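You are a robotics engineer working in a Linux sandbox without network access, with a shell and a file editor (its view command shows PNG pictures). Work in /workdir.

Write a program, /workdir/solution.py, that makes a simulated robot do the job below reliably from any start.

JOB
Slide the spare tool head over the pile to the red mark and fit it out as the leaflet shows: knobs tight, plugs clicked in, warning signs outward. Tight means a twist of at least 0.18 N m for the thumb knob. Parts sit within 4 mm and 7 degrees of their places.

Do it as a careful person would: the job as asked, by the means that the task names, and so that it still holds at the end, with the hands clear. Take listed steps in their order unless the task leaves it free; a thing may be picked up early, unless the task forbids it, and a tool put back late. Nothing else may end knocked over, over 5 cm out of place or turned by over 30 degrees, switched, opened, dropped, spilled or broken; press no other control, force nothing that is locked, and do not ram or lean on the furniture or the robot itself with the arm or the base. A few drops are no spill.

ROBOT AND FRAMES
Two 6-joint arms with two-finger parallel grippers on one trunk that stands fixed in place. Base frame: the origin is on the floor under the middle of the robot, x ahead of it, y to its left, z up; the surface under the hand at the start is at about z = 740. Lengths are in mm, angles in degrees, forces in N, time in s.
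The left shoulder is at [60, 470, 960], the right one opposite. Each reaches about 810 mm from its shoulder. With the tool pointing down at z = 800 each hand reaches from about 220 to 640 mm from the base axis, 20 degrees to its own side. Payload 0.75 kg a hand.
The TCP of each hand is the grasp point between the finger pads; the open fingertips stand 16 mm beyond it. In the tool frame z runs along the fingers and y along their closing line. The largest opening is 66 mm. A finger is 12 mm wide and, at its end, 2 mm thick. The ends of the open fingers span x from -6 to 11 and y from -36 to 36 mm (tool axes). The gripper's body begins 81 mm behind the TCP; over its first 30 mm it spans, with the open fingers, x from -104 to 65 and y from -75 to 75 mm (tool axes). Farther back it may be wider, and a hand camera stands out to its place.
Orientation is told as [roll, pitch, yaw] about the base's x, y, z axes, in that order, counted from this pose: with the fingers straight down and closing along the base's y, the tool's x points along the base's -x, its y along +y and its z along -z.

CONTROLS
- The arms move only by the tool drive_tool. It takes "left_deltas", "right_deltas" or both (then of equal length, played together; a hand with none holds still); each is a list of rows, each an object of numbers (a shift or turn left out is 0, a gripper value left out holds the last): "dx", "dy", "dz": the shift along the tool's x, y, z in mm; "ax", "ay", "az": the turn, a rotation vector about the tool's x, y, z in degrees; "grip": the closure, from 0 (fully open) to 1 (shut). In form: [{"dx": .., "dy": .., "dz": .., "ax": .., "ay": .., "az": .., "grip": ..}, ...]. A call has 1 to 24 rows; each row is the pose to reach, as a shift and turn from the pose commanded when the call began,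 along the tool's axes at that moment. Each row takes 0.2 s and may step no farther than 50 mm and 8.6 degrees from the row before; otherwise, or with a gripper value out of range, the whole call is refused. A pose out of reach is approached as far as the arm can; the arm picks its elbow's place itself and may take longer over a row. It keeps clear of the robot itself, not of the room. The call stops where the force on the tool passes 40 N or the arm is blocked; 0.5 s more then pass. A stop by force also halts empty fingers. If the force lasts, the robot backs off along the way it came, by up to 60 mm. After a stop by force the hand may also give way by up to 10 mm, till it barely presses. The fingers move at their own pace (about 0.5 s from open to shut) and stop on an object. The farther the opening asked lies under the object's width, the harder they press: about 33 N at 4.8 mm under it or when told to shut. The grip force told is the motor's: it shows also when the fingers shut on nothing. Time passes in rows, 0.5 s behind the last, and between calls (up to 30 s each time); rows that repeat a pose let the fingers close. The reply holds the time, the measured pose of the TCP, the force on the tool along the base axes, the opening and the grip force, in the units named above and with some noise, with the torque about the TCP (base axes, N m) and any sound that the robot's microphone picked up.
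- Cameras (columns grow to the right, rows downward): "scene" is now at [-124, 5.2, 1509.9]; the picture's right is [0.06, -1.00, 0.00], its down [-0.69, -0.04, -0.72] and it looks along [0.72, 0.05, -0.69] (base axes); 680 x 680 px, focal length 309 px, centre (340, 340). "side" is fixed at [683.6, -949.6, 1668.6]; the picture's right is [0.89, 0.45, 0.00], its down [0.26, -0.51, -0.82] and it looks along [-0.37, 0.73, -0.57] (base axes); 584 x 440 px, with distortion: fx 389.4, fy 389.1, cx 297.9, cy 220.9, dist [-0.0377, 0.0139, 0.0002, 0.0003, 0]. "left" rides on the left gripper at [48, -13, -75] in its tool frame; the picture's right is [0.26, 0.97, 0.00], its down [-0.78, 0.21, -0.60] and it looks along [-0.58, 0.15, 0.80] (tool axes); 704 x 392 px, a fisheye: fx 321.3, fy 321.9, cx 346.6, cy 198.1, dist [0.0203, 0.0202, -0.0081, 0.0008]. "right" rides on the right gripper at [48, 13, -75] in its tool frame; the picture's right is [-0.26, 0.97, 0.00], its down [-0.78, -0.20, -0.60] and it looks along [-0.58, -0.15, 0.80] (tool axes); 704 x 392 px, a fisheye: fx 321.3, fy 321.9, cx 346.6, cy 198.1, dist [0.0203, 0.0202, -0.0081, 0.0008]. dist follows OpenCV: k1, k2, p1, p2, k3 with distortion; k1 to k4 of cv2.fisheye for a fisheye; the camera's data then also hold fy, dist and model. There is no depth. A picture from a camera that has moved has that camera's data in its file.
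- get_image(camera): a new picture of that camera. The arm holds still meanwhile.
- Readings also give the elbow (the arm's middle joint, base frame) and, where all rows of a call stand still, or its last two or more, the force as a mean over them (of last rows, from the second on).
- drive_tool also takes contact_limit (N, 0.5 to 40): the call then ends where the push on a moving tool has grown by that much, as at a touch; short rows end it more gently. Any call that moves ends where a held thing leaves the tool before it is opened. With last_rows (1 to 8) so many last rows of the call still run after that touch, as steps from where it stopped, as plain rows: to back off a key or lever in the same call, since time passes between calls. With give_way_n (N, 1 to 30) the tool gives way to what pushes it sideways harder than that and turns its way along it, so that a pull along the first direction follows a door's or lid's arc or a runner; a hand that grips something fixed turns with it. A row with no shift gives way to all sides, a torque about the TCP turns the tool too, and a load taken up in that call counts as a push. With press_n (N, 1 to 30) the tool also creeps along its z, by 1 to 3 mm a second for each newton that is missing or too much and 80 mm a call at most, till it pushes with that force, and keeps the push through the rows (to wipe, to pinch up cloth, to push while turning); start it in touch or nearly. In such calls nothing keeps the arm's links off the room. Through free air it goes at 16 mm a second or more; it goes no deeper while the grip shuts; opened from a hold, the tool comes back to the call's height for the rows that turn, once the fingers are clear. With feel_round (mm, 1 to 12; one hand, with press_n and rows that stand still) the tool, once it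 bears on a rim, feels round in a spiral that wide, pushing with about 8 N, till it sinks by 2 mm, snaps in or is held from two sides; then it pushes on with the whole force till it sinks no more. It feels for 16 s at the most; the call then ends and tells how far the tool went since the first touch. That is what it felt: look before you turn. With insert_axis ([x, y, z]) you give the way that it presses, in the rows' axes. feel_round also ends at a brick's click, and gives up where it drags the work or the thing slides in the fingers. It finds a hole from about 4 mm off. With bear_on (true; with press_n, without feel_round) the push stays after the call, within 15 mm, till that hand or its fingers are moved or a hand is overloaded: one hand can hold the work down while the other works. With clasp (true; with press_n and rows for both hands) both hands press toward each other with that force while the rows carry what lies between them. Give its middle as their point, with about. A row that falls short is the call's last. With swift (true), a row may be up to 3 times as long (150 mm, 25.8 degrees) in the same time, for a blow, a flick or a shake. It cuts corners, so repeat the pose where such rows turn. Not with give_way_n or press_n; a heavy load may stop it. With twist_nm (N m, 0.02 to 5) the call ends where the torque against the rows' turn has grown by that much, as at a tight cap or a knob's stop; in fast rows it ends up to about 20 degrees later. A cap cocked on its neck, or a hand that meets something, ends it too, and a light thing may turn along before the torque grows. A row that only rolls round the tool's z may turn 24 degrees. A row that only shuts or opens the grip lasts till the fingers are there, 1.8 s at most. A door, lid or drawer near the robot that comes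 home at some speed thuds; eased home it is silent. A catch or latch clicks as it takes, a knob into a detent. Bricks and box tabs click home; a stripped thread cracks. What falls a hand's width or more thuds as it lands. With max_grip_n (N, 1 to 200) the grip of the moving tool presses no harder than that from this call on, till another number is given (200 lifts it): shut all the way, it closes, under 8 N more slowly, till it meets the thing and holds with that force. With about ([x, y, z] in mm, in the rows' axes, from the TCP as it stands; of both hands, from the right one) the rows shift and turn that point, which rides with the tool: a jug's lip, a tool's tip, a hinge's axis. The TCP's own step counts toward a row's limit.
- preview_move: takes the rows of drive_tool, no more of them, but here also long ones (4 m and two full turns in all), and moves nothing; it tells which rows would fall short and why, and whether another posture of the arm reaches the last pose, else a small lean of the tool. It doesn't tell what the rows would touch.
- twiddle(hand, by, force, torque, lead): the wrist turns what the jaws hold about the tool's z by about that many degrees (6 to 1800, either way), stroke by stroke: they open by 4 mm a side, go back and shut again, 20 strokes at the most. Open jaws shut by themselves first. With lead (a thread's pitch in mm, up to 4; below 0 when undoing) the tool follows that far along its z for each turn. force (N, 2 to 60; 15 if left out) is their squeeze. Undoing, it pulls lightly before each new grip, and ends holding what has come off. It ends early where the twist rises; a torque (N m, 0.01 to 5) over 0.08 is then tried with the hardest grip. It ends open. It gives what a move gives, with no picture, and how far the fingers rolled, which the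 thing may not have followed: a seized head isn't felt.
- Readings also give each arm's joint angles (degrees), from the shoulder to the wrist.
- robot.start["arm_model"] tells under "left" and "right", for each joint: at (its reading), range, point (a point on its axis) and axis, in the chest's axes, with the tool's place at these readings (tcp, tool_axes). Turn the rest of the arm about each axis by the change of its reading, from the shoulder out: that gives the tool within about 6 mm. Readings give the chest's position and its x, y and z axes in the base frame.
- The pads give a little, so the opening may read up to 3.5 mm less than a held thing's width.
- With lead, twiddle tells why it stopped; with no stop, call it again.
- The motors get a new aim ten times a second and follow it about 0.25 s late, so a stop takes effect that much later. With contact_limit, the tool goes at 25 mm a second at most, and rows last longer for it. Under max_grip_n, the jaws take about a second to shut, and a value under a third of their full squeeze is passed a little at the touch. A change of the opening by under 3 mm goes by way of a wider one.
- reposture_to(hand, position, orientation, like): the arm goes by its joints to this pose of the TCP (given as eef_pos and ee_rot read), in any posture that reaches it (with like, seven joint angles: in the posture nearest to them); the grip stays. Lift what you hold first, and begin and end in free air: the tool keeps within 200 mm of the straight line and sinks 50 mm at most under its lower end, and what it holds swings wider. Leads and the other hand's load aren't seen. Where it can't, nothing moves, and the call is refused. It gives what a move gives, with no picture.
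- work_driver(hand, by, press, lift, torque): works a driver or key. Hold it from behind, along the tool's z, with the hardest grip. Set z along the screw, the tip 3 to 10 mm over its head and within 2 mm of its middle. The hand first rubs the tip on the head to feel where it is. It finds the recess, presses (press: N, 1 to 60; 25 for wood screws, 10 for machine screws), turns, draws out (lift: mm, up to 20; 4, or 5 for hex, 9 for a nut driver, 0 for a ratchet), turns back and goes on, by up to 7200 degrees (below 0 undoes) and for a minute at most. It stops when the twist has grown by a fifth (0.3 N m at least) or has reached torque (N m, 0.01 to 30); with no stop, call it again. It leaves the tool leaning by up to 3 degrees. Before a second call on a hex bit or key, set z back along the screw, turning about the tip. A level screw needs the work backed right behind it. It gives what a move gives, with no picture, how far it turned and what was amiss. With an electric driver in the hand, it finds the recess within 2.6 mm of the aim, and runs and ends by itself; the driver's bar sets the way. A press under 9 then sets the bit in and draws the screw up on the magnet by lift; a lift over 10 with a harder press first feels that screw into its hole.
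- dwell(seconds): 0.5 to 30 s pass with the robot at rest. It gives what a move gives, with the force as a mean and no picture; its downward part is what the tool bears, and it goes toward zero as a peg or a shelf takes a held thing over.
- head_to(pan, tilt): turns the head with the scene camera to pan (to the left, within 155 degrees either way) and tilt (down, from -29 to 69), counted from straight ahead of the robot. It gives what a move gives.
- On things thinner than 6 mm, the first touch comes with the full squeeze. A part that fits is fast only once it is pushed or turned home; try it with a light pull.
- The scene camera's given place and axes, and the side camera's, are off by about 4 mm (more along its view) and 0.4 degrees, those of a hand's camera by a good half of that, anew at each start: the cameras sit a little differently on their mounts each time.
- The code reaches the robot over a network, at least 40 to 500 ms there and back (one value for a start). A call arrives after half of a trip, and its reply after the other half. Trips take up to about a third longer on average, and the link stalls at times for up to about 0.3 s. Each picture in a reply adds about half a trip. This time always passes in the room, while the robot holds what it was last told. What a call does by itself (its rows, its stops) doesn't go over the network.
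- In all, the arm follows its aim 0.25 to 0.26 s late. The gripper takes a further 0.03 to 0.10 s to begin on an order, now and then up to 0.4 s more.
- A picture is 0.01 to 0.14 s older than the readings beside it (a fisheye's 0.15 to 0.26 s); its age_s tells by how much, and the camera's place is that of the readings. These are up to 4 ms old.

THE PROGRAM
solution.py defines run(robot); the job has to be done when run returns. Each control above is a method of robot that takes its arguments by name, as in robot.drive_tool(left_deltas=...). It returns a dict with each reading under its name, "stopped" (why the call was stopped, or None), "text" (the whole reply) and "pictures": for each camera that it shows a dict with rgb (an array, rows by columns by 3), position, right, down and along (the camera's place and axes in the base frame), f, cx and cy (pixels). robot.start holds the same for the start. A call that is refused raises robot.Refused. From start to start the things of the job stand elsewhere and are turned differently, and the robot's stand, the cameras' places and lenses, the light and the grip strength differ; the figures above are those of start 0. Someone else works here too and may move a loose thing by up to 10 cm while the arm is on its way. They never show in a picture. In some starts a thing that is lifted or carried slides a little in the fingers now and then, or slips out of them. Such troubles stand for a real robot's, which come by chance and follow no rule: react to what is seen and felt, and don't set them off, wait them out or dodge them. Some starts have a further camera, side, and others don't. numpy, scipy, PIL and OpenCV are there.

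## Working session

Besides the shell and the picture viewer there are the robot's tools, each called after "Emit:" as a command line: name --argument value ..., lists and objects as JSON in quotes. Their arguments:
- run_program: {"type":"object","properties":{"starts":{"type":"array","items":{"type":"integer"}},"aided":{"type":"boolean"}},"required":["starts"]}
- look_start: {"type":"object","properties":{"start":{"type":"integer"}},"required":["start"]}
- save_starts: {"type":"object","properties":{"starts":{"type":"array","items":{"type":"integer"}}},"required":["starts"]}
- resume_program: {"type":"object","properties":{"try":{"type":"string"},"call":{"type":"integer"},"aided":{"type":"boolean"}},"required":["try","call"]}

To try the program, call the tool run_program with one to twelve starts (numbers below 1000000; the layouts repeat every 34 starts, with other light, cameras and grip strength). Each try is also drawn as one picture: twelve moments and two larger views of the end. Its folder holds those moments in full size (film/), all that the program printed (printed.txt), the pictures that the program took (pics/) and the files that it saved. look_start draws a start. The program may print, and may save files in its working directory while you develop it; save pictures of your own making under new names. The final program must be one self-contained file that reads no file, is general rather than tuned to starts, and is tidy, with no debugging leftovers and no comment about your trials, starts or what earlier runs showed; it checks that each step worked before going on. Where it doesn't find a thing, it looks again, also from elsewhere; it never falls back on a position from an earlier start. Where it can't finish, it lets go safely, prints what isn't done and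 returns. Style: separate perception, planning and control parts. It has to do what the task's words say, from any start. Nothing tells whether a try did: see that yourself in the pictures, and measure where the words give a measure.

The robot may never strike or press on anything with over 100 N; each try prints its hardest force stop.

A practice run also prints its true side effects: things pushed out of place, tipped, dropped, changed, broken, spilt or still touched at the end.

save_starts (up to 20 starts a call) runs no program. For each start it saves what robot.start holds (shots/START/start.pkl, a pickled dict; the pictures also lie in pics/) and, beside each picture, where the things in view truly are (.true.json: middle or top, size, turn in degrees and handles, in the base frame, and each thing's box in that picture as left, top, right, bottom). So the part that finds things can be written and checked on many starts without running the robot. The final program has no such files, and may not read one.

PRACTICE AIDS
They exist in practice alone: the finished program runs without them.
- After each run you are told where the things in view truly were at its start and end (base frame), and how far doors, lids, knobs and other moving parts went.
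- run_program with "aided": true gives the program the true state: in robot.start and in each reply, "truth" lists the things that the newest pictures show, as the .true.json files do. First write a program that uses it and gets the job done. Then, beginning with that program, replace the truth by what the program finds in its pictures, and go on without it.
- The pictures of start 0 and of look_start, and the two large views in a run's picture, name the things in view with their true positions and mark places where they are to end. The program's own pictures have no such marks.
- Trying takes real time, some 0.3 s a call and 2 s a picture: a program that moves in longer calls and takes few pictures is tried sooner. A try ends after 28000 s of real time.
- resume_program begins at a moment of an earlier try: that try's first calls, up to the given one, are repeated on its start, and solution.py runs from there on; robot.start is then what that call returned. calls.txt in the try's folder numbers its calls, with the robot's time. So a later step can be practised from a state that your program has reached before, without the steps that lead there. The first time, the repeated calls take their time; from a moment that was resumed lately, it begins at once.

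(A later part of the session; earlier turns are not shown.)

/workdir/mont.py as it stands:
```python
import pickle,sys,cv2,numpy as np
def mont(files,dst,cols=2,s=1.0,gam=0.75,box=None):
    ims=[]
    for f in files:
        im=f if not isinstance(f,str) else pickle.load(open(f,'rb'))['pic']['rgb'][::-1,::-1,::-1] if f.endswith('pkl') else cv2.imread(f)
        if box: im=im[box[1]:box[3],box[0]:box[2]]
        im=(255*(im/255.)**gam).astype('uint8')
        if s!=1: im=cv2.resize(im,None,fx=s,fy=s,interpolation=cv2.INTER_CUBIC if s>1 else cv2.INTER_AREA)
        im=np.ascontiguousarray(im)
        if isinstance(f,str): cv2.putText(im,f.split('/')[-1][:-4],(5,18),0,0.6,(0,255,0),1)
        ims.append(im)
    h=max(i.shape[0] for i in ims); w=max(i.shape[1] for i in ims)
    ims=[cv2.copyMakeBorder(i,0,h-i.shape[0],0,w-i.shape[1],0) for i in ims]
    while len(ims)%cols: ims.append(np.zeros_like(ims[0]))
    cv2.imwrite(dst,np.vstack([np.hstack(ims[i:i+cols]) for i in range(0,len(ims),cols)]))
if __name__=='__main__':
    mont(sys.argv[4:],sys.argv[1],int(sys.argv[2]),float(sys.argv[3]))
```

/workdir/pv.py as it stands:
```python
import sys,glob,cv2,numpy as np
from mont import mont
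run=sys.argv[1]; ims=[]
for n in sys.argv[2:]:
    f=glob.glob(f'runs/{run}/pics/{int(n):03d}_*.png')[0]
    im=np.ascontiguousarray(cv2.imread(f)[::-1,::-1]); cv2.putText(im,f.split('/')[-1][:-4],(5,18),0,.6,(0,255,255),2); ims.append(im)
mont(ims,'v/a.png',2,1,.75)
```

Emit:
run_program --starts '[66,67,63,62,140,143,148,153]'

```text
start 66: the program ran to its end; ended at 1673 s after 996 calls; force stops 0; side effects: none; picture: runs/056_start66/film.png
truly, at the start (base frame, mm): lifting sucker middle [407.0, 6.0, 777.0], turned -129.0 degrees; forwarding sucker middle [659.0, 347.0, 777.0], turned -35.0 degrees; sheet separator middle [674.0, -307.0, 774.0], turned -64.0 degrees; rear guide middle [545.0, -340.0, 777.0], turned -90.0 degrees; lifting sucker middle [399.0, 299.0, 777.0], turned 124.0 degrees; forwarding sucker middle [361.0, 127.0, 777.0], turned 165.0 degrees; sheet separator middle [379.0, -134.0, 774.0], turned 117.0 degrees; rear guide middle [545.0, -430.0, 777.0], turned -90.0 degrees; sucker guard middle [615.0, -385.0, 764.0], turned -90.0 degrees; blower nozzle middle [422.0, 421.0, 763.0], turned -63.0 degrees; thumb knob middle [451.0, -545.0, 754.0], turned 18.0 degrees; blower nozzle middle [370.0, -46.0, 763.0], turned -61.0 degrees; thumb knob middle [365.0, -289.0, 754.0], turned -44.0 degrees; vacuum valve middle [449.0, 55.0, 762.0], turned 100.0 degrees; spare tool head middle [539.0, -29.0, 836.0], slid to 0.0 (shut 0.0, open 40.0)
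truly, at the end (base frame, mm): lifting sucker middle [531.0, -93.0, 829.0], turned -139.0 degrees; forwarding sucker middle [531.0, 5.0, 829.0], turned -66.0 degrees; sheet separator middle [463.0, 16.0, 809.0], turned -91.0 degrees; rear guide middle [524.0, 52.0, 825.0], turned -90.0 degrees; lifting sucker middle [531.0, -47.0, 829.0], turned -176.0 degrees; forwarding sucker middle [533.0, -143.0, 829.0], turned 145.0 degrees; sheet separator middle [463.0, -155.0, 809.0], turned -90.0 degrees; rear guide middle [525.0, -194.0, 825.0], turned -90.0 degrees; sucker guard middle [505.0, -71.0, 864.0], turned -90.0 degrees; blower nozzle middle [482.0, -48.0, 840.0], turned -163.0 degrees; thumb knob middle [482.0, 16.0, 858.0], turned 92.0 degrees; blower nozzle middle [482.0, -92.0, 841.0], turned -72.0 degrees; thumb knob middle [482.0, -156.0, 858.0], turned -59.0 degrees; vacuum valve middle [586.0, -100.0, 853.0], turned 152.0 degrees
truly, parts that move: spare tool head slides from 0 (shut) to 40 (open) mm: 0 at the start, 0 to 44.8 on the way, 39.9 at the end
Trying again: the vacuum valve is not where it was.
Trying again: the left hand was stopped.
The head stands at the mark and is fitted out.

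start 67: the program ran to its end; ended at 1434 s after 859 calls; force stops 0; side effects: none; picture: runs/056_start67/film.png
truly, at the start (base frame, mm): lifting sucker middle [564.0, 534.0, 777.0], turned 176.0 degrees; forwarding sucker middle [602.0, 452.0, 777.0], turned 79.0 degrees; sheet separator middle [702.0, -267.0, 774.0], turned -121.0 degrees; rear guide middle [495.0, -190.0, 777.0], turned -90.0 degrees; lifting sucker middle [319.0, 212.0, 777.0], turned -11.0 degrees; forwarding sucker middle [315.0, 430.0, 777.0], turned 43.0 degrees; sheet separator middle [421.0, -159.0, 774.0], turned -149.0 degrees; rear guide middle [495.0, -280.0, 777.0], turned -90.0 degrees; sucker guard middle [565.0, -235.0, 764.0], turned -90.0 degrees; blower nozzle middle [751.0, 344.0, 763.0], turned -6.0 degrees; thumb knob middle [310.0, -78.0, 754.0], turned -86.0 degrees; blower nozzle middle [392.0, 188.0, 763.0], turned 17.0 degrees; thumb knob middle [350.0, -392.0, 754.0], turned -167.0 degrees; vacuum valve middle [629.0, 287.0, 761.0], turned -152.0 degrees; spare tool head middle [489.0, 121.0, 836.0], slid to 0.0 (shut 0.0, open 40.0)
truly, at the end (base frame, mm): lifting sucker middle [481.0, 55.0, 829.0], turned 96.0 degrees; forwarding sucker middle [482.0, 5.0, 829.0], turned 59.0 degrees; sheet separator middle [413.0, 165.0, 809.0], turned -90.0 degrees; rear guide middle [473.0, -44.0, 825.0], turned -90.0 degrees; lifting sucker middle [479.0, 105.0, 829.0], turned -1.0 degrees; forwarding sucker middle [481.0, 155.0, 829.0], turned 12.0 degrees; sheet separator middle [413.0, -7.0, 809.0], turned -90.0 degrees; rear guide middle [473.0, 203.0, 825.0], turned -90.0 degrees; sucker guard middle [453.0, 79.0, 864.0], turned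 -90.0 degrees; blower nozzle middle [432.0, 102.0, 840.0], turned 1.0 degrees; thumb knob middle [432.0, 166.0, 858.0], turned -63.0 degrees; blower nozzle middle [432.0, 58.0, 840.0], turned -16.0 degrees; thumb knob middle [432.0, -6.0, 858.0], turned 128.0 degrees; vacuum valve middle [536.0, 50.0, 854.0], turned -152.0 degrees
truly, parts that move: spare tool head slides from 0 (shut) to 40 (open) mm: 0 at the start, 0 to 43.3 on the way, 40.2 at the end
Trying again: the thumb knob is not where it was.
Trying again: the forwarding sucker slipped out of the left hand.
The head stands at the mark and is fitted out.

start 63: the program ran to its end; ended at 1294 s after 819 calls; force stops 2, the hardest at 40 N; side effects: none; picture: runs/056_start63/film.png
truly, at the start (base frame, mm): lifting sucker middle [279.0, 267.0, 777.0], turned 40.0 degrees; forwarding sucker middle [311.0, 176.0, 777.0], turned 50.0 degrees; sheet separator middle [293.0, 84.0, 774.0], turned 157.0 degrees; rear guide middle [495.0, -290.0, 777.0], turned -90.0 degrees; lifting sucker middle [430.0, 504.0, 777.0], turned 179.0 degrees; forwarding sucker middle [376.0, 92.0, 777.0], turned -144.0 degrees; sheet separator middle [391.0, -485.0, 774.0], turned 39.0 degrees; rear guide middle [495.0, -380.0, 777.0], turned -90.0 degrees; sucker guard middle [565.0, -335.0, 764.0], turned -90.0 degrees; blower nozzle middle [447.0, 458.0, 763.0], turned 177.0 degrees; thumb knob middle [410.0, -326.0, 754.0], turned -93.0 degrees; blower nozzle middle [448.0, 242.0, 763.0], turned 33.0 degrees; thumb knob middle [324.0, -306.0, 754.0], turned 34.0 degrees; vacuum valve middle [732.0, 396.0, 761.0], turned 52.0 degrees; spare tool head middle [489.0, 21.0, 836.0], slid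 to 0.0 (shut 0.0, open 40.0)
truly, at the end (base frame, mm): lifting sucker middle [479.0, 5.0, 829.0], turned -34.0 degrees; forwarding sucker middle [481.0, 55.0, 829.0], turned 60.0 degrees; sheet separator middle [413.0, 67.0, 809.0], turned -90.0 degrees; rear guide middle [473.0, -144.0, 825.0], turned -90.0 degrees; lifting sucker middle [480.0, -43.0, 829.0], turned 40.0 degrees; forwarding sucker middle [482.0, -93.0, 829.0], turned -164.0 degrees; sheet separator middle [413.0, -105.0, 809.0], turned -90.0 degrees; rear guide middle [473.0, 104.0, 825.0], turned -90.0 degrees; sucker guard middle [454.0, -21.0, 864.0], turned -90.0 degrees; blower nozzle middle [432.0, 2.0, 839.0], turned 111.0 degrees; thumb knob middle [432.0, 66.0, 858.0], turned -150.0 degrees; blower nozzle middle [432.0, -42.0, 839.0], turned 74.0 degrees; thumb knob middle [432.0, -106.0, 858.0], turned 16.0 degrees; vacuum valve middle [536.0, -50.0, 853.0], turned 42.0 degrees
truly, parts that move: spare tool head slides from 0 (shut) to 40 (open) mm: 0 at the start, 0 to 41.3 on the way, 39.9 at the end
Trying again: the left hand was stopped on its way.
Trying again: the left hand was stopped on its way.
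The head stands at the mark and is fitted out.

start 62: the program ran to its end; ended at 1415 s after 963 calls; force stops 0; side effects: none; picture: runs/056_start62/film.png
truly, at the start (base frame, mm): lifting sucker middle [740.0, 368.0, 777.0], turned -6.0 degrees; forwarding sucker middle [779.0, 460.0, 777.0], turned -122.0 degrees; sheet separator middle [690.0, -213.0, 774.0], turned -92.0 degrees; rear guide middle [545.0, -140.0, 777.0], turned -90.0 degrees; lifting sucker middle [579.0, 384.0, 777.0], turned 133.0 degrees; forwarding sucker middle [512.0, 650.0, 777.0], turned 173.0 degrees; sheet separator middle [353.0, -105.0, 774.0], turned -64.0 degrees; rear guide middle [545.0, -230.0, 777.0], turned -90.0 degrees; sucker guard middle [615.0, -185.0, 764.0], turned -90.0 degrees; blower nozzle middle [359.0, 290.0, 763.0], turned 2.0 degrees; thumb knob middle [385.0, -185.0, 754.0], turned 138.0 degrees; blower nozzle middle [438.0, 304.0, 763.0], turned 120.0 degrees; thumb knob middle [432.0, -273.0, 754.0], turned 17.0 degrees; vacuum valve middle [482.0, 342.0, 762.0], turned -177.0 degrees; spare tool head middle [539.0, 171.0, 836.0], slid to 0.0 (shut 0.0, open 40.0)
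truly, at the end (base frame, mm): lifting sucker middle [531.0, 106.0, 829.0], turned 4.0 degrees; forwarding sucker middle [533.0, 56.0, 829.0], turned 158.0 degrees; sheet separator middle [463.0, 44.0, 809.0], turned -91.0 degrees; rear guide middle [523.0, 253.0, 825.0], turned -90.0 degrees; lifting sucker middle [531.0, 154.0, 829.0], turned 163.0 degrees; forwarding sucker middle [531.0, 204.0, 829.0], turned 113.0 degrees; sheet separator middle [463.0, 215.0, 809.0], turned -90.0 degrees; rear guide middle [523.0, 6.0, 825.0], turned -90.0 degrees; sucker guard middle [502.0, 131.0, 864.0], turned -90.0 degrees; blower nozzle middle [482.0, 152.0, 840.0], turned 31.0 degrees; thumb knob middle [482.0, 44.0, 858.0], turned 168.0 degrees; blower nozzle middle [482.0, 108.0, 839.0], turned 103.0 degrees; thumb knob middle [482.0, 216.0, 858.0], turned 20.0 degrees; vacuum valve middle [586.0, 100.0, 854.0], turned -29.0 degrees
truly, parts that move: spare tool head slides from 0 (shut) to 40 (open) mm: 0 at the start, 0 to 40.9 on the way, 40 at the end
The head stands at the mark and is fitted out.

start 140: the program ran to its end; ended at 2012 s after 968 calls; force stops 0; side effects: none; picture: runs/056_start140/film.png
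truly, at the start (base frame, mm): lifting sucker middle [325.0, 169.0, 777.0], turned 121.0 degrees; forwarding sucker middle [659.0, 39.0, 777.0], turned 74.0 degrees; sheet separator middle [422.0, -469.0, 774.0], turned 170.0 degrees; rear guide middle [545.0, -340.0, 777.0], turned -90.0 degrees; lifting sucker middle [366.0, 325.0, 777.0], turned 28.0 degrees; forwarding sucker middle [670.0, 148.0, 777.0], turned -146.0 degrees; sheet separator middle [450.0, -267.0, 774.0], turned -22.0 degrees; rear guide middle [545.0, -430.0, 777.0], turned -90.0 degrees; sucker guard middle [615.0, -385.0, 764.0], turned -90.0 degrees; blower nozzle middle [376.0, 122.0, 763.0], turned 40.0 degrees; thumb knob middle [516.0, -578.0, 754.0], turned -115.0 degrees; blower nozzle middle [401.0, 161.0, 763.0], turned 145.0 degrees; thumb knob middle [379.0, -306.0, 754.0], turned 89.0 degrees; vacuum valve middle [450.0, 179.0, 761.0], turned 6.0 degrees; spare tool head middle [539.0, -29.0, 836.0], slid to 0.0 (shut 0.0, open 40.0)
truly, at the end (base frame, mm): lifting sucker middle [530.0, -95.0, 829.0], turned 91.0 degrees; forwarding sucker middle [531.0, -145.0, 829.0], turned 155.0 degrees; sheet separator middle [463.0, 16.0, 809.0], turned -90.0 degrees; rear guide middle [524.0, 54.0, 825.0], turned -90.0 degrees; lifting sucker middle [530.0, -46.0, 829.0], turned 88.0 degrees; forwarding sucker middle [533.0, 4.0, 829.0], turned -168.0 degrees; sheet separator middle [463.0, -156.0, 809.0], turned -90.0 degrees; rear guide middle [524.0, -194.0, 825.0], turned -90.0 degrees; sucker guard middle [503.0, -69.0, 864.0], turned -90.0 degrees; blower nozzle middle [482.0, -92.0, 840.0], turned 24.0 degrees; thumb knob middle [482.0, 16.0, 858.0], turned -132.0 degrees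; blower nozzle middle [482.0, -48.0, 839.0], turned -131.0 degrees; thumb knob middle [482.0, -156.0, 858.0], turned 59.0 degrees; vacuum valve middle [586.0, -100.0, 853.0], turned 27.0 degrees
truly, parts that move: spare tool head slides from 0 (shut) to 40 (open) mm: 0 at the start, 0 to 44.9 on the way, 40.1 at the end
The head stands at the mark and is fitted out.

start 143: the program ran to its end; ended at 1627 s after 932 calls; force stops 0; side effects: none; picture: runs/056_start143/film.png
truly, at the start (base frame, mm): lifting sucker middle [489.0, 215.0, 777.0], turned -39.0 degrees; forwarding sucker middle [696.0, 164.0, 777.0], turned 0.0 degrees; sheet separator middle [680.0, -130.0, 774.0], turned 73.0 degrees; rear guide middle [545.0, -290.0, 777.0], turned -90.0 degrees; lifting sucker middle [655.0, 328.0, 777.0], turned -130.0 degrees; forwarding sucker middle [388.0, 65.0, 777.0], turned 170.0 degrees; sheet separator middle [477.0, -479.0, 774.0], turned 169.0 degrees; rear guide middle [545.0, -380.0, 777.0], turned -90.0 degrees; sucker guard middle [615.0, -335.0, 764.0], turned -90.0 degrees; blower nozzle middle [663.0, 425.0, 763.0], turned -41.0 degrees; thumb knob middle [699.0, -195.0, 754.0], turned 16.0 degrees; blower nozzle middle [441.0, 96.0, 763.0], turned 53.0 degrees; thumb knob middle [471.0, -272.0, 754.0], turned 70.0 degrees; vacuum valve middle [390.0, 378.0, 761.0], turned -33.0 degrees; spare tool head middle [539.0, 21.0, 836.0], slid to 0.0 (shut 0.0, open 40.0)
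truly, at the end (base frame, mm): lifting sucker middle [529.0, -43.0, 829.0], turned 2.0 degrees; forwarding sucker middle [531.0, 55.0, 829.0], turned -47.0 degrees; sheet separator middle [463.0, 67.0, 809.0], turned -90.0 degrees; rear guide middle [525.0, -144.0, 825.0], turned -90.0 degrees; lifting sucker middle [529.0, 5.0, 829.0], turned -169.0 degrees; forwarding sucker middle [531.0, -95.0, 829.0], turned 150.0 degrees; sheet separator middle [463.0, -106.0, 809.0], turned -90.0 degrees; rear guide middle [524.0, 104.0, 825.0], turned -90.0 degrees; sucker guard middle [506.0, -21.0, 864.0], turned -90.0 degrees; blower nozzle middle [482.0, 2.0, 840.0], turned -64.0 degrees; thumb knob middle [482.0, 66.0, 858.0], turned -101.0 degrees; blower nozzle middle [482.0, -42.0, 840.0], turned 49.0 degrees; thumb knob middle [482.0, -106.0, 858.0], turned 54.0 degrees; vacuum valve middle [586.0, -50.0, 853.0], turned 108.0 degrees
truly, parts that move: spare tool head slides from 0 (shut) to 40 (open) mm: 0 at the start, 0 to 41.8 on the way, 39.9 at the end
The head stands at the mark and is fitted out.

start 148: the program ran to its end; ended at 1948 s after 1066 calls; force stops 0; side effects: none; picture: runs/056_start148/film.png
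truly, at the start (base frame, mm): lifting sucker middle [407.0, 382.0, 777.0], turned 27.0 degrees; forwarding sucker middle [713.0, 109.0, 777.0], turned 45.0 degrees; sheet separator middle [657.0, -468.0, 774.0], turned -137.0 degrees; rear guide middle [595.0, -240.0, 777.0], turned -90.0 degrees; lifting sucker middle [532.0, 486.0, 777.0], turned -18.0 degrees; forwarding sucker middle [387.0, -25.0, 777.0], turned -13.0 degrees; sheet separator middle [413.0, -278.0, 774.0], turned -61.0 degrees; rear guide middle [595.0, -330.0, 777.0], turned -90.0 degrees; sucker guard middle [665.0, -285.0, 764.0], turned -90.0 degrees; blower nozzle middle [450.0, 524.0, 763.0], turned -61.0 degrees; thumb knob middle [449.0, -440.0, 754.0], turned 36.0 degrees; blower nozzle middle [421.0, 298.0, 763.0], turned -128.0 degrees; thumb knob middle [430.0, -110.0, 754.0], turned -173.0 degrees; vacuum valve middle [740.0, 262.0, 761.0], turned -15.0 degrees; spare tool head middle [589.0, 71.0, 836.0], slid to 0.0 (shut 0.0, open 40.0)
truly, at the end (base frame, mm): lifting sucker middle [580.0, 7.0, 829.0], turned -95.0 degrees; forwarding sucker middle [582.0, 103.0, 829.0], turned -80.0 degrees; sheet separator middle [513.0, 116.0, 809.0], turned -90.0 degrees; rear guide middle [574.0, -93.0, 825.0], turned -90.0 degrees; lifting sucker middle [580.0, 54.0, 829.0], turned -128.0 degrees; forwarding sucker middle [583.0, -43.0, 829.0], turned 65.0 degrees; sheet separator middle [513.0, -57.0, 809.0], turned -90.0 degrees; rear guide middle [574.0, 153.0, 825.0], turned -90.0 degrees; sucker guard middle [554.0, 30.0, 864.0], turned -90.0 degrees; blower nozzle middle [532.0, 52.0, 840.0], turned -154.0 degrees; thumb knob middle [532.0, -56.0, 858.0], turned 39.0 degrees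; blower nozzle middle [532.0, 8.0, 840.0], turned -92.0 degrees; thumb knob middle [532.0, 116.0, 858.0], turned 149.0 degrees; vacuum valve middle [636.0, 0.0, 854.0], turned 97.0 degrees
truly, parts that move: spare tool head slides from 0 (shut) to 40 (open) mm: 0 at the start, 0 to 40.9 on the way, 40.2 at the end
Trying again: the thumb knob is not where it was.
Trying again: the forwarding sucker was missed by the fingers.
Trying again: the rear guide slipped out of the left hand.
The head stands at the mark and is fitted out.

start 153: the program ran to its end; ended at 1469 s after 800 calls; force stops 0; side effects: none; picture: runs/056_start153/film.png
truly, at the start (base frame, mm): lifting sucker middle [323.0, 139.0, 777.0], turned -95.0 degrees; forwarding sucker middle [599.0, 274.0, 777.0], turned -18.0 degrees; sheet separator middle [642.0, -274.0, 774.0], turned -157.0 degrees; rear guide middle [495.0, -290.0, 777.0], turned -90.0 degrees; lifting sucker middle [377.0, 204.0, 777.0], turned 155.0 degrees; forwarding sucker middle [383.0, 5.0, 777.0], turned -114.0 degrees; sheet separator middle [295.0, -420.0, 774.0], turned 3.0 degrees; rear guide middle [495.0, -380.0, 777.0], turned -90.0 degrees; sucker guard middle [565.0, -335.0, 764.0], turned -90.0 degrees; blower nozzle middle [353.0, 362.0, 766.0], turned 19.0 degrees; thumb knob middle [299.0, -274.0, 754.0], turned -80.0 degrees; blower nozzle middle [356.0, 85.0, 763.0], turned 113.0 degrees; thumb knob middle [386.0, -365.0, 754.0], turned 179.0 degrees; vacuum valve middle [477.0, 186.0, 771.0], turned 84.0 degrees; spare tool head middle [489.0, 21.0, 836.0], slid to 0.0 (shut 0.0, open 40.0)
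truly, at the end (base frame, mm): lifting sucker middle [479.0, -45.0, 829.0], turned -129.0 degrees; forwarding sucker middle [483.0, 54.0, 829.0], turned -38.0 degrees; sheet separator middle [413.0, 66.0, 809.0], turned -90.0 degrees; rear guide middle [473.0, -144.0, 825.0], turned -90.0 degrees; lifting sucker middle [479.0, 5.0, 829.0], turned 145.0 degrees; forwarding sucker middle [481.0, -95.0, 829.0], turned -113.0 degrees; sheet separator middle [414.0, -106.0, 809.0], turned -90.0 degrees; rear guide middle [475.0, 102.0, 825.0], turned -91.0 degrees; sucker guard middle [454.0, -21.0, 864.0], turned -90.0 degrees; blower nozzle middle [432.0, 2.0, 840.0], turned -23.0 degrees; thumb knob middle [432.0, -106.0, 858.0], turned -103.0 degrees; blower nozzle middle [432.0, -42.0, 840.0], turned 80.0 degrees; thumb knob middle [432.0, 66.0, 858.0], turned -107.0 degrees; vacuum valve middle [536.0, -50.0, 853.0], turned 146.0 degrees
truly, parts that move: spare tool head slides from 0 (shut) to 40 (open) mm: 0 at the start, 0 to 43 on the way, 40.1 at the end
Trying again: the lifting sucker was missed by the fingers.
Trying again: the lifting sucker was missed by the fingers.
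The head stands at the mark and is fitted out.
```

```bash
cd /workdir; ls runs/056_start66/pics/*.png | xargs -n1 basename | tr '\n' ' ' | sed 's/.png//g;s/_left/L/g;s/_right/R/g'| cut -c600-; echo; ls runs/056_start63/pics/*.png | xargs -n1 basename | tr '\n' ' ' | sed 's/.png//g;s/_left/L/g;s/_right/R/g'; grep reposture runs/056_start63/calls.txt runs/056_start66/calls.txt; ls runs/056_start63/film
```

```text
R 557L 559L 566L 568L 572L 577L 584L 589R 592R 598R 600R 604R 608R 615R 619L 621L 625L 628L 632L 637L 645L 650R 653R 655R 657R 662L 664L 675L 677L 684L 687L 698R 700R 707R 710R 714R 719R 731R 734R 736R 744R 746R 750R 755R 764R 768R 773R 776R 778R 782R 788R 791R 793R 795R 799R 804R 806R 816R 820R 825R 832R 835R 847R 852L 854L 861L 864L 868L 873L 875L 878L 880L 882L 886L 897L 901R 903R 915R 917R 920L 921R 922L 924R 925L 929R 934R 935L 937R 938L 945R 948R 950R 957R 960R 964R 969R 976R 979R 982R 984R 992R 994R 

000L 000R 000_scene 000_side 005L 008L 010L 013L 015L 018L 020L 023L 025L 028L 030L 034L 036L 039L 043R 046R 048R 051R 053R 056R 058R 061R 064R 066R 070R 074R 078R 083L 096L 099L 101L 107L 109L 122L 124L 132L 134L 139L 144L 148L 153R 155R 163R 166R 170R 176R 180R 185R 187R 194R 196R 201R 206R 208R 212R 215R 219R 231R 240R 250R 260R 269R 281R 297R 308R 310R 315R 317R 321R 326R 331R 336L 339L 350L 360L 372L 383L 392L 404L 417L 429L 431L 436L 438L 442L 446L 453L 456L 458L 465L 468L 472L 478L 485L 489R 491R 498R 500R 504R 510R 517R 521L 523L 530L 532L 535L 538L 546L 549L 551L 558L 560L 562L 566L 571L 580L 583L 588L 591L 605R 607R 613R 615R 619R 625R 631R 635L 644L 647L 649L 656L 660L 664L 668L 676L 678L 680L 687L 689L 693L 698L 709L 713R 715R 722R 724R 726R 728R 731L 732R 733L 735R 736L 740R 745R 746L 748R 749L 757R 760R 762R 769R 771R 773R 777R 782R 785R 787R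 790R 792R 795R 797R 800R 805R 813R 816R 818R 821R 823R 829R 832R 842L 844L 851L 854L 858L 863L 870L 873L runs/056_start63/calls.txt:1 31.9 s reposture_to
runs/056_start63/calls.txt:2 33.8 s reposture_to
runs/056_start63/calls.txt:536 922.2 s reposture_to
runs/056_start63/calls.txt:540 926.8 s reposture_to
runs/056_start66/calls.txt:1 32.1 s reposture_to
runs/056_start66/calls.txt:2 33.9 s reposture_to
runs/056_start66/calls.txt:621 1163.8 s reposture_to
00_0s.png
01_63s.png
02_107s.png
03_164s.png
04_228s.png
05_321s.png
06_410s.png
07_571s.png
08_791s.png
09_973s.png
10_1140s.png
11_1294s.png
```

```bash
cd /workdir && sed -n 528,546p runs/056_start63/calls.txt | tr '\n' ';'; python pv.py 056_start63 571 580 583 588 591 605
```

```text
528 913.2 s drive_tool;529 914.3 s drive_tool;530 915.5 s drive_tool;531 917.5 s drive_tool;532 917.6 s get_image;533 919.4 s drive_tool;534 921.0 s drive_tool;535 921.1 s get_image;536 922.2 s reposture_to;537 924.0 s drive_tool;538 925.6 s drive_tool;539 925.7 s get_image;540 926.8 s reposture_to;541 930.8 s drive_tool;542 930.8 s get_image;543 931.9 s drive_tool;544 932.7 s drive_tool;545 933.5 s drive_tool;546 934.3 s drive_tool;
```

View /workdir/v/a.png

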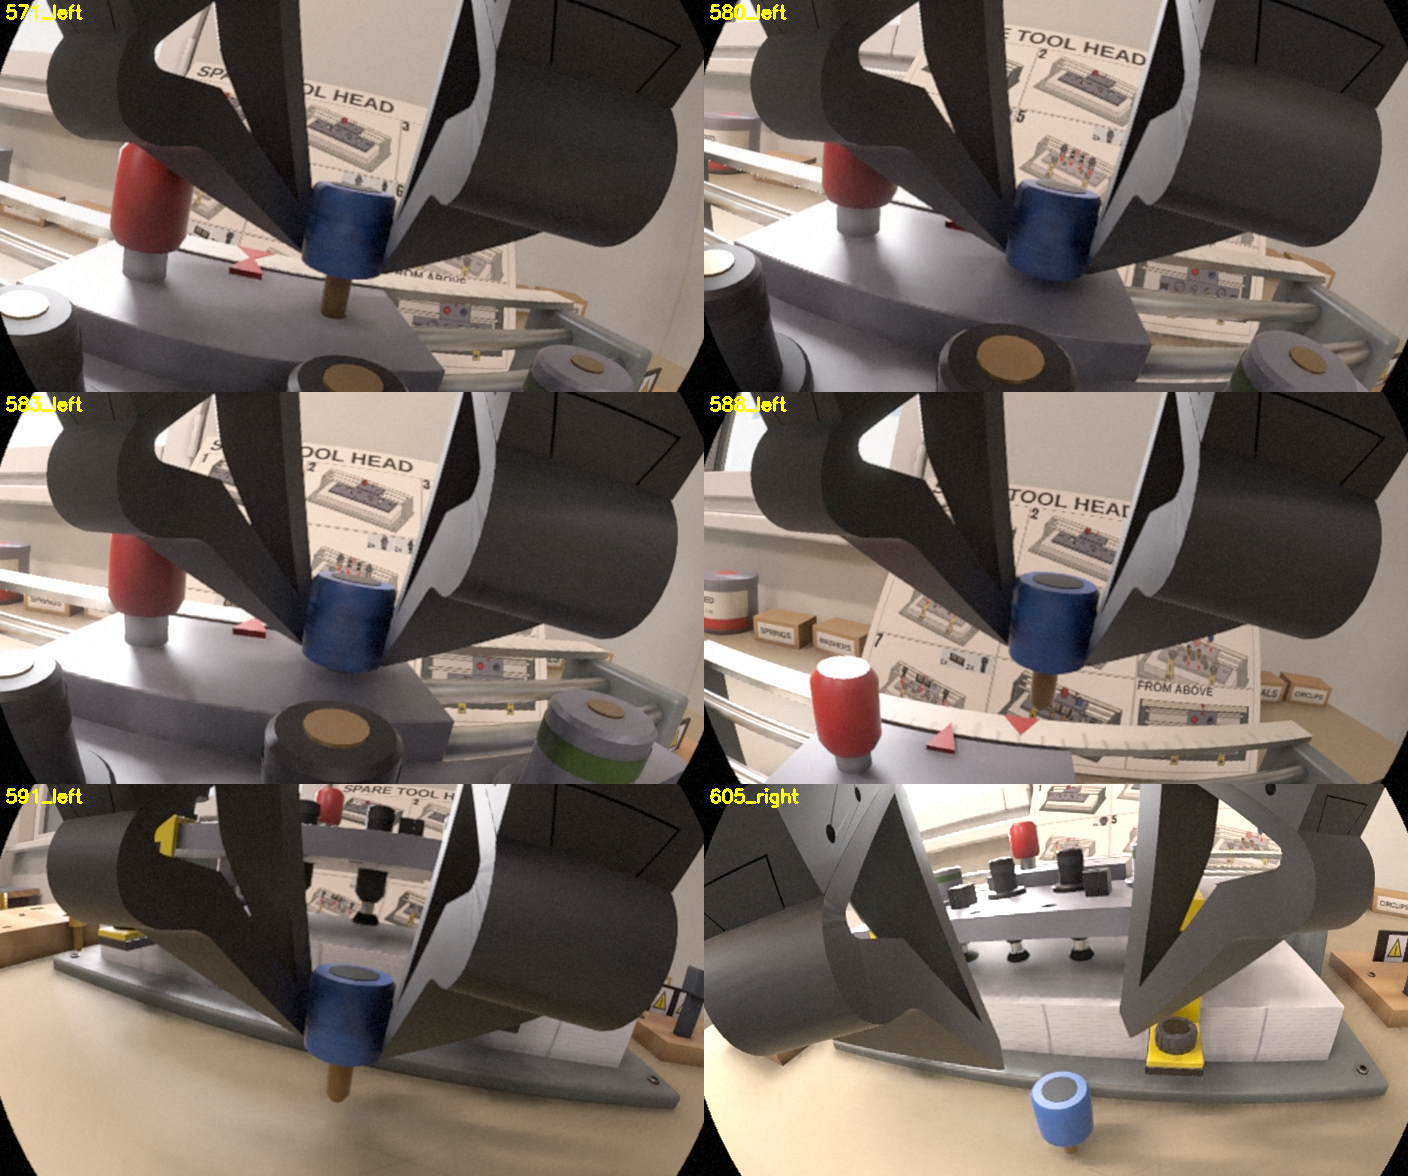

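```bash
cd /workdir && for f in runs/04[5-9]*/log.txt runs/05*/log.txt; do n=$(grep -c "press -24" $f); [ $n -gt 0 ] && echo $f $n; done; echo; cat runs/05*/log.txt | grep -B1 -A1 "snap" | grep -o "press -[0-9]*\|tip to" | sort | uniq -c; for f in $(grep -l "press -24" runs/05*/log.txt | head -4); do echo $f; grep -m1 -B7 -A9 "press -24" $f | cut -c1-150; done
```

```text
runs/048_start7/log.txt 1
runs/049_start45/log.txt 1
runs/053_start113/log.txt 2
runs/053_start68/log.txt 1
runs/053_start72/log.txt 1

     33 press -12
     17 press -18
      2 press -24
     31 press -6
     38 tip to
runs/053_start113/log.txt
   tip to [0.6 0.0 1.9] [2.1 -1.4 12.8] [2.8, -4.4, 6.1]
   tip to [0.6 0.0 0.0] [2.9 -1.7 7.6] [6.0, -6.3, 8.1]
   tip to [0.6 0.0 0.0] [3.1 -1.8 6.4] [11.9, -14.8, 8.9]
   tip to [0.6 0.0 0.0] [3.0 -1.7 6.6] [16.3, -16.5, 8.4]
   press -6.0 [3.6, -4.1, 7.0] [37.8 -64.5 141.3]
   press -12.0 [15.8, -14.9, 12.5] [37.7 -63.0 141.0]
   press -18.0 [2.4, 0.5, 18.0] [37.5 -60.2 140.7]
   press -24.0 [-0.2, 2.2, 23.6] [37.8 -55.0 139.4]
   tip to [0.6 0.0 30.4] [-0.2 8.9 9.6] [-20.0, 21.4, -2.2]
   [132] held [0.9 -0.3 -3.7 -1.6 -8.4 2.5] 0.72 89 cam None w 22.5
>>> Trying again: the vacuum valve has slid too far in the fingers.
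   HEAD moved 9.8 to -30.0
   [133] held [0.1 -0.0 0.2 0.3 -3.5 -0.2] 0.75 95 cam 0.63 w 22.5
== vv 0 left 1 g 32 held 50/10 cost 1.1 t 1161.6
   [134] held [-0.7 0.2 4.9 -0.3 -36.0 -0.3] 0.68 79 cam 0.64 w 22.5
   [135] held [1.7 -0.3 -1.6 -0.7 -3.6 0.2] 0.86 77 cam 0.69 w 22.5
== slide left 50/-30 t 1177.8
runs/053_start68/log.txt
   [149] held [-0.1 -0.0 0.0 0.5 1.5 -0.2] 0.69 68 cam None w 14.4
   tip to [-1.2 0.4 1.8] [-0.6 -0.5 7.6] [0.2, -0.7, 11.9]
   tip to [-1.2 0.4 0.0] [0.3 -1.8 7.0] [1.9, -1.9, 16.6]
   press -6.0 [8.5, -9.3, 13.1] [-57.6 -62.2 130.8]
   press -12.0 [6.3, -6.5, 11.5] [-59.6 -59.7 127.4]
   press -18.0 [5.7, -6.5, 15.6] [-60.4 -58.1 125.9]
   ! left 1262.3 ['heard: snap']
   press -24.0 [8.2, -7.7, 17.2] [-60.3 -53.0 121.4]
   HEAD moved 7.0 to -33.0
   [150] seated bn [-0.2 -0.5 0.4 -0.9 -0.1 0.0] z 76.7 0.75 67 cam 0.68
== slide left 20/-40 t 1266.0
   squeeze 20 23.6
   HEAD moved -6.7 to -39.7
== sg 0 right 1 g 52 46/-16 40/90 cost 19.3 t 1279.3
== sg 0 left 1 g 180 1/-45 44/14 cost 19.3 t 1279.3
   [151] pre [-0.2 0.0 -1.0 -0.7 0.2 0.2] 0.97 163 cam (0.7, 138)
   [152] pre [-0.0 0.0 -0.5 -0.7 0.3 -0.0] 0.94 170 cam (0.73, 100)
runs/053_start72/log.txt
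   tip to [0.0 0.0 18.7] [-0.6 -0.2 18.2] [1.2, 2.9, 4.6]
   [147] held [0.1 0.0 -0.1 0.0 -0.2 -0.0] 0.89 78 cam 0.75 w 14.6
   tip to [0.1 -0.3 3.3] [0.9 1.4 9.2] [-0.2, 0.9, 11.8]
   tip to [0.1 -0.3 0.0] [2.9 2.8 8.5] [0.4, 1.3, 16.3]
   press -6.0 [2.5, 3.1, 11.2] [-57.0 -61.5 135.2]
   press -12.0 [1.8, 0.6, 10.5] [-59.5 -63.7 131.2]
   press -18.0 [8.5, 7.0, 14.4] [-60.1 -65.0 130.1]
   press -24.0 [8.8, 6.2, 18.6] [-60.0 -69.0 128.2]
   tip to [0.1 -0.3 34.7] [-3.0 -6.7 23.6] [-1.6, -2.1, -6.2]
   HEAD moved -6.4 to -46.5
   [148] held [-1.1 0.0 -1.9 0.2 -6.0 -0.1] 0.84 88 cam 0.74 w 14.6
   [149] held [-0.1 -0.0 0.2 -0.0 0.2 0.0] 0.85 91 cam 0.74 w 14.6
   settle [0.0 0.0 26.7] [-0.1 0.8 0.3]
   settle [0.0 0.0 26.7] [-1.3 -0.4 -1.8]
   tip to [0.0 0.0 18.7] [-0.0 -0.1 19.9] [1.2, 2.6, 4.8]
   [150] held [0.1 -0.0 -0.1 -0.1 -0.1 0.0] 0.87 75 cam 0.72 w 14.6
   tip to [0.3 -0.2 4.9] [0.6 1.2 9.4] [0.3, -0.2, 10.1]
```

```bash
cd /workdir && python pv.py 056_start66 773 782 788 793 799 804 806 816; sed -n 1,1000p runs/056_start66/calls.txt | awk '$1>700 && $1<790 {printf "%s:%s%s ", $1,$2,($4=="get_image"?"*":"")}'
```

```text
701:1280.1* 702:1281.8 703:1282.9 704:1284.0 705:1285.3 706:1286.5 707:1287.8 708:1289.1 709:1291.4 710:1291.6* 711:1292.9 712:1294.0 713:1294.8 714:1295.0* 715:1296.1 716:1297.0 717:1297.8 718:1299.1 719:1299.3* 720:1300.6 721:1301.9 722:1302.1* 723:1303.6 724:1303.8* 725:1304.9 726:1305.8 727:1306.7 728:1306.9* 729:1308.0 730:1308.9 731:1309.8 732:1311.4 733:1311.5* 734:1312.7 735:1313.8 736:1314.0* 737:1315.3 738:1315.5* 739:1316.9 740:1317.1* 741:1318.3 742:1319.2 743:1320.0 744:1320.2* 745:1321.3 746:1322.2 747:1323.1 748:1324.5 749:1324.7* 750:1326.1 751:1326.2* 752:1328.0 753:1329.1 754:1330.0 755:1330.9 756:1332.2 757:1333.4 758:1334.7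 759:1336.0 760:1338.1 761:1338.3* 762:1339.5 763:1340.4 764:1341.2 765:1341.4* 766:1342.5 767:1343.4 768:1344.3 769:1345.6 770:1345.7* 771:1347.5 772:1348.8 773:1349.9 774:1351.0 775:1353.1 776:1354.8 777:1355.0* 778:1357.3 779:1360.1 780:1360.3* 781:1362.2 782:1363.0 783:1363.9 784:1364.8 785:1366.3 786:1367.2 787:1368.1 788:1369.0 789:1370.0 
```

View /workdir/v/a.png

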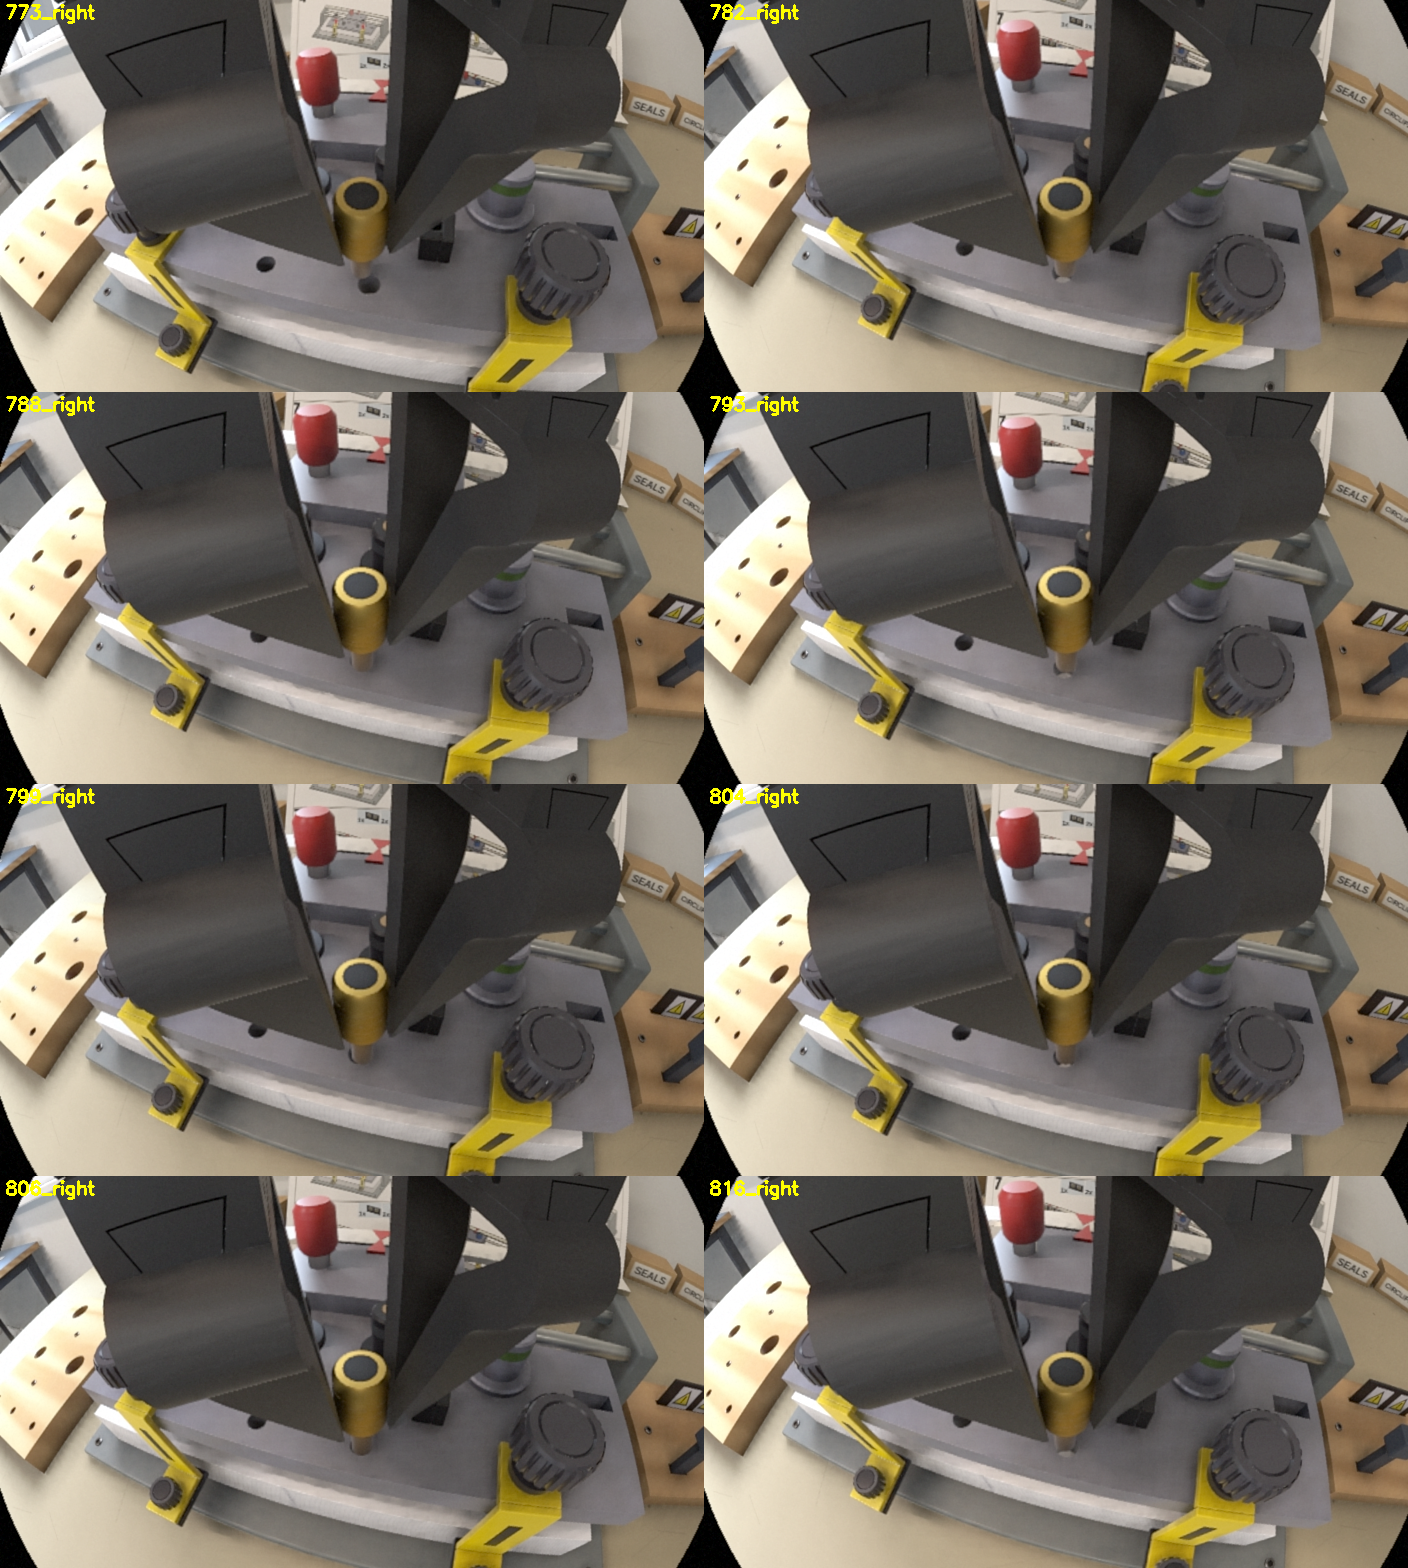

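```bash
cd /workdir && python pv.py 056_start66 662 664 675 677 684 687; ls runs/056_start153/pics/*.png | xargs -n1 basename | tr '\n' ' ' | sed 's/.png//g;s/_left/L/g;s/_right/R/g'| cut -c400-
```

```text
364L 375L 387L 399L 408L 425L 441R 443R 454R 456R 458R 463L 465L 471L 473L 477L 479L 486L 492R 494R 505R 507R 509R 512R 514R 521R 524R 528R 533R 540R 544L 546L 552L 554L 558L 564L 571L 575R 577R 584R 586R 590R 592R 600R 604L 606L 613L 615L 619L 624L 632L 638R 640R 646R 648R 652R 657R 666R 670L 672L 678L 680L 684L 689L 697L 701R 703R 710R 712R 716L 717R 718L 720R 721L 725R 730R 731L 734R 735L 737R 738L 742R 747R 748L 750R 751L 758R 761R 763R 771R 773R 775R 777R 781R 784R 791R 794R 796R 799R 801R 808R 811R 824L 826L 832L 834L 838L 841L 848L 851L 853L 855L 
```

View /workdir/v/a.png

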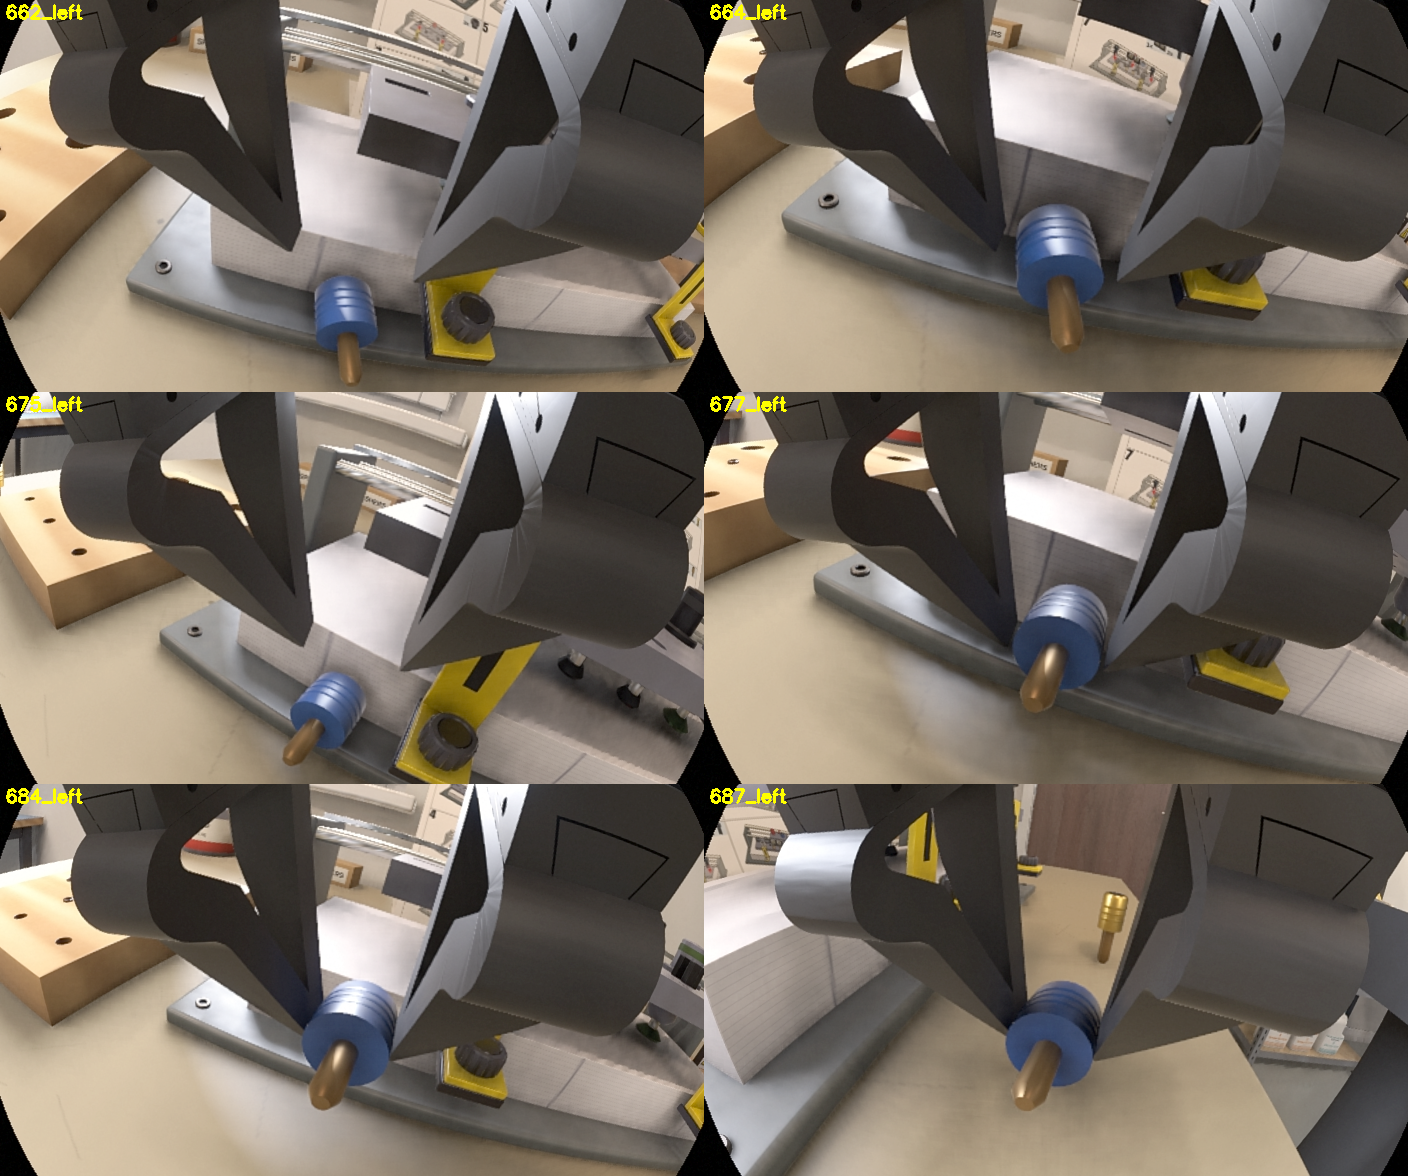

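```bash
cd /workdir && python pv.py 056_start153 441 443 454 492 494 505
```

```text
(no output)
```

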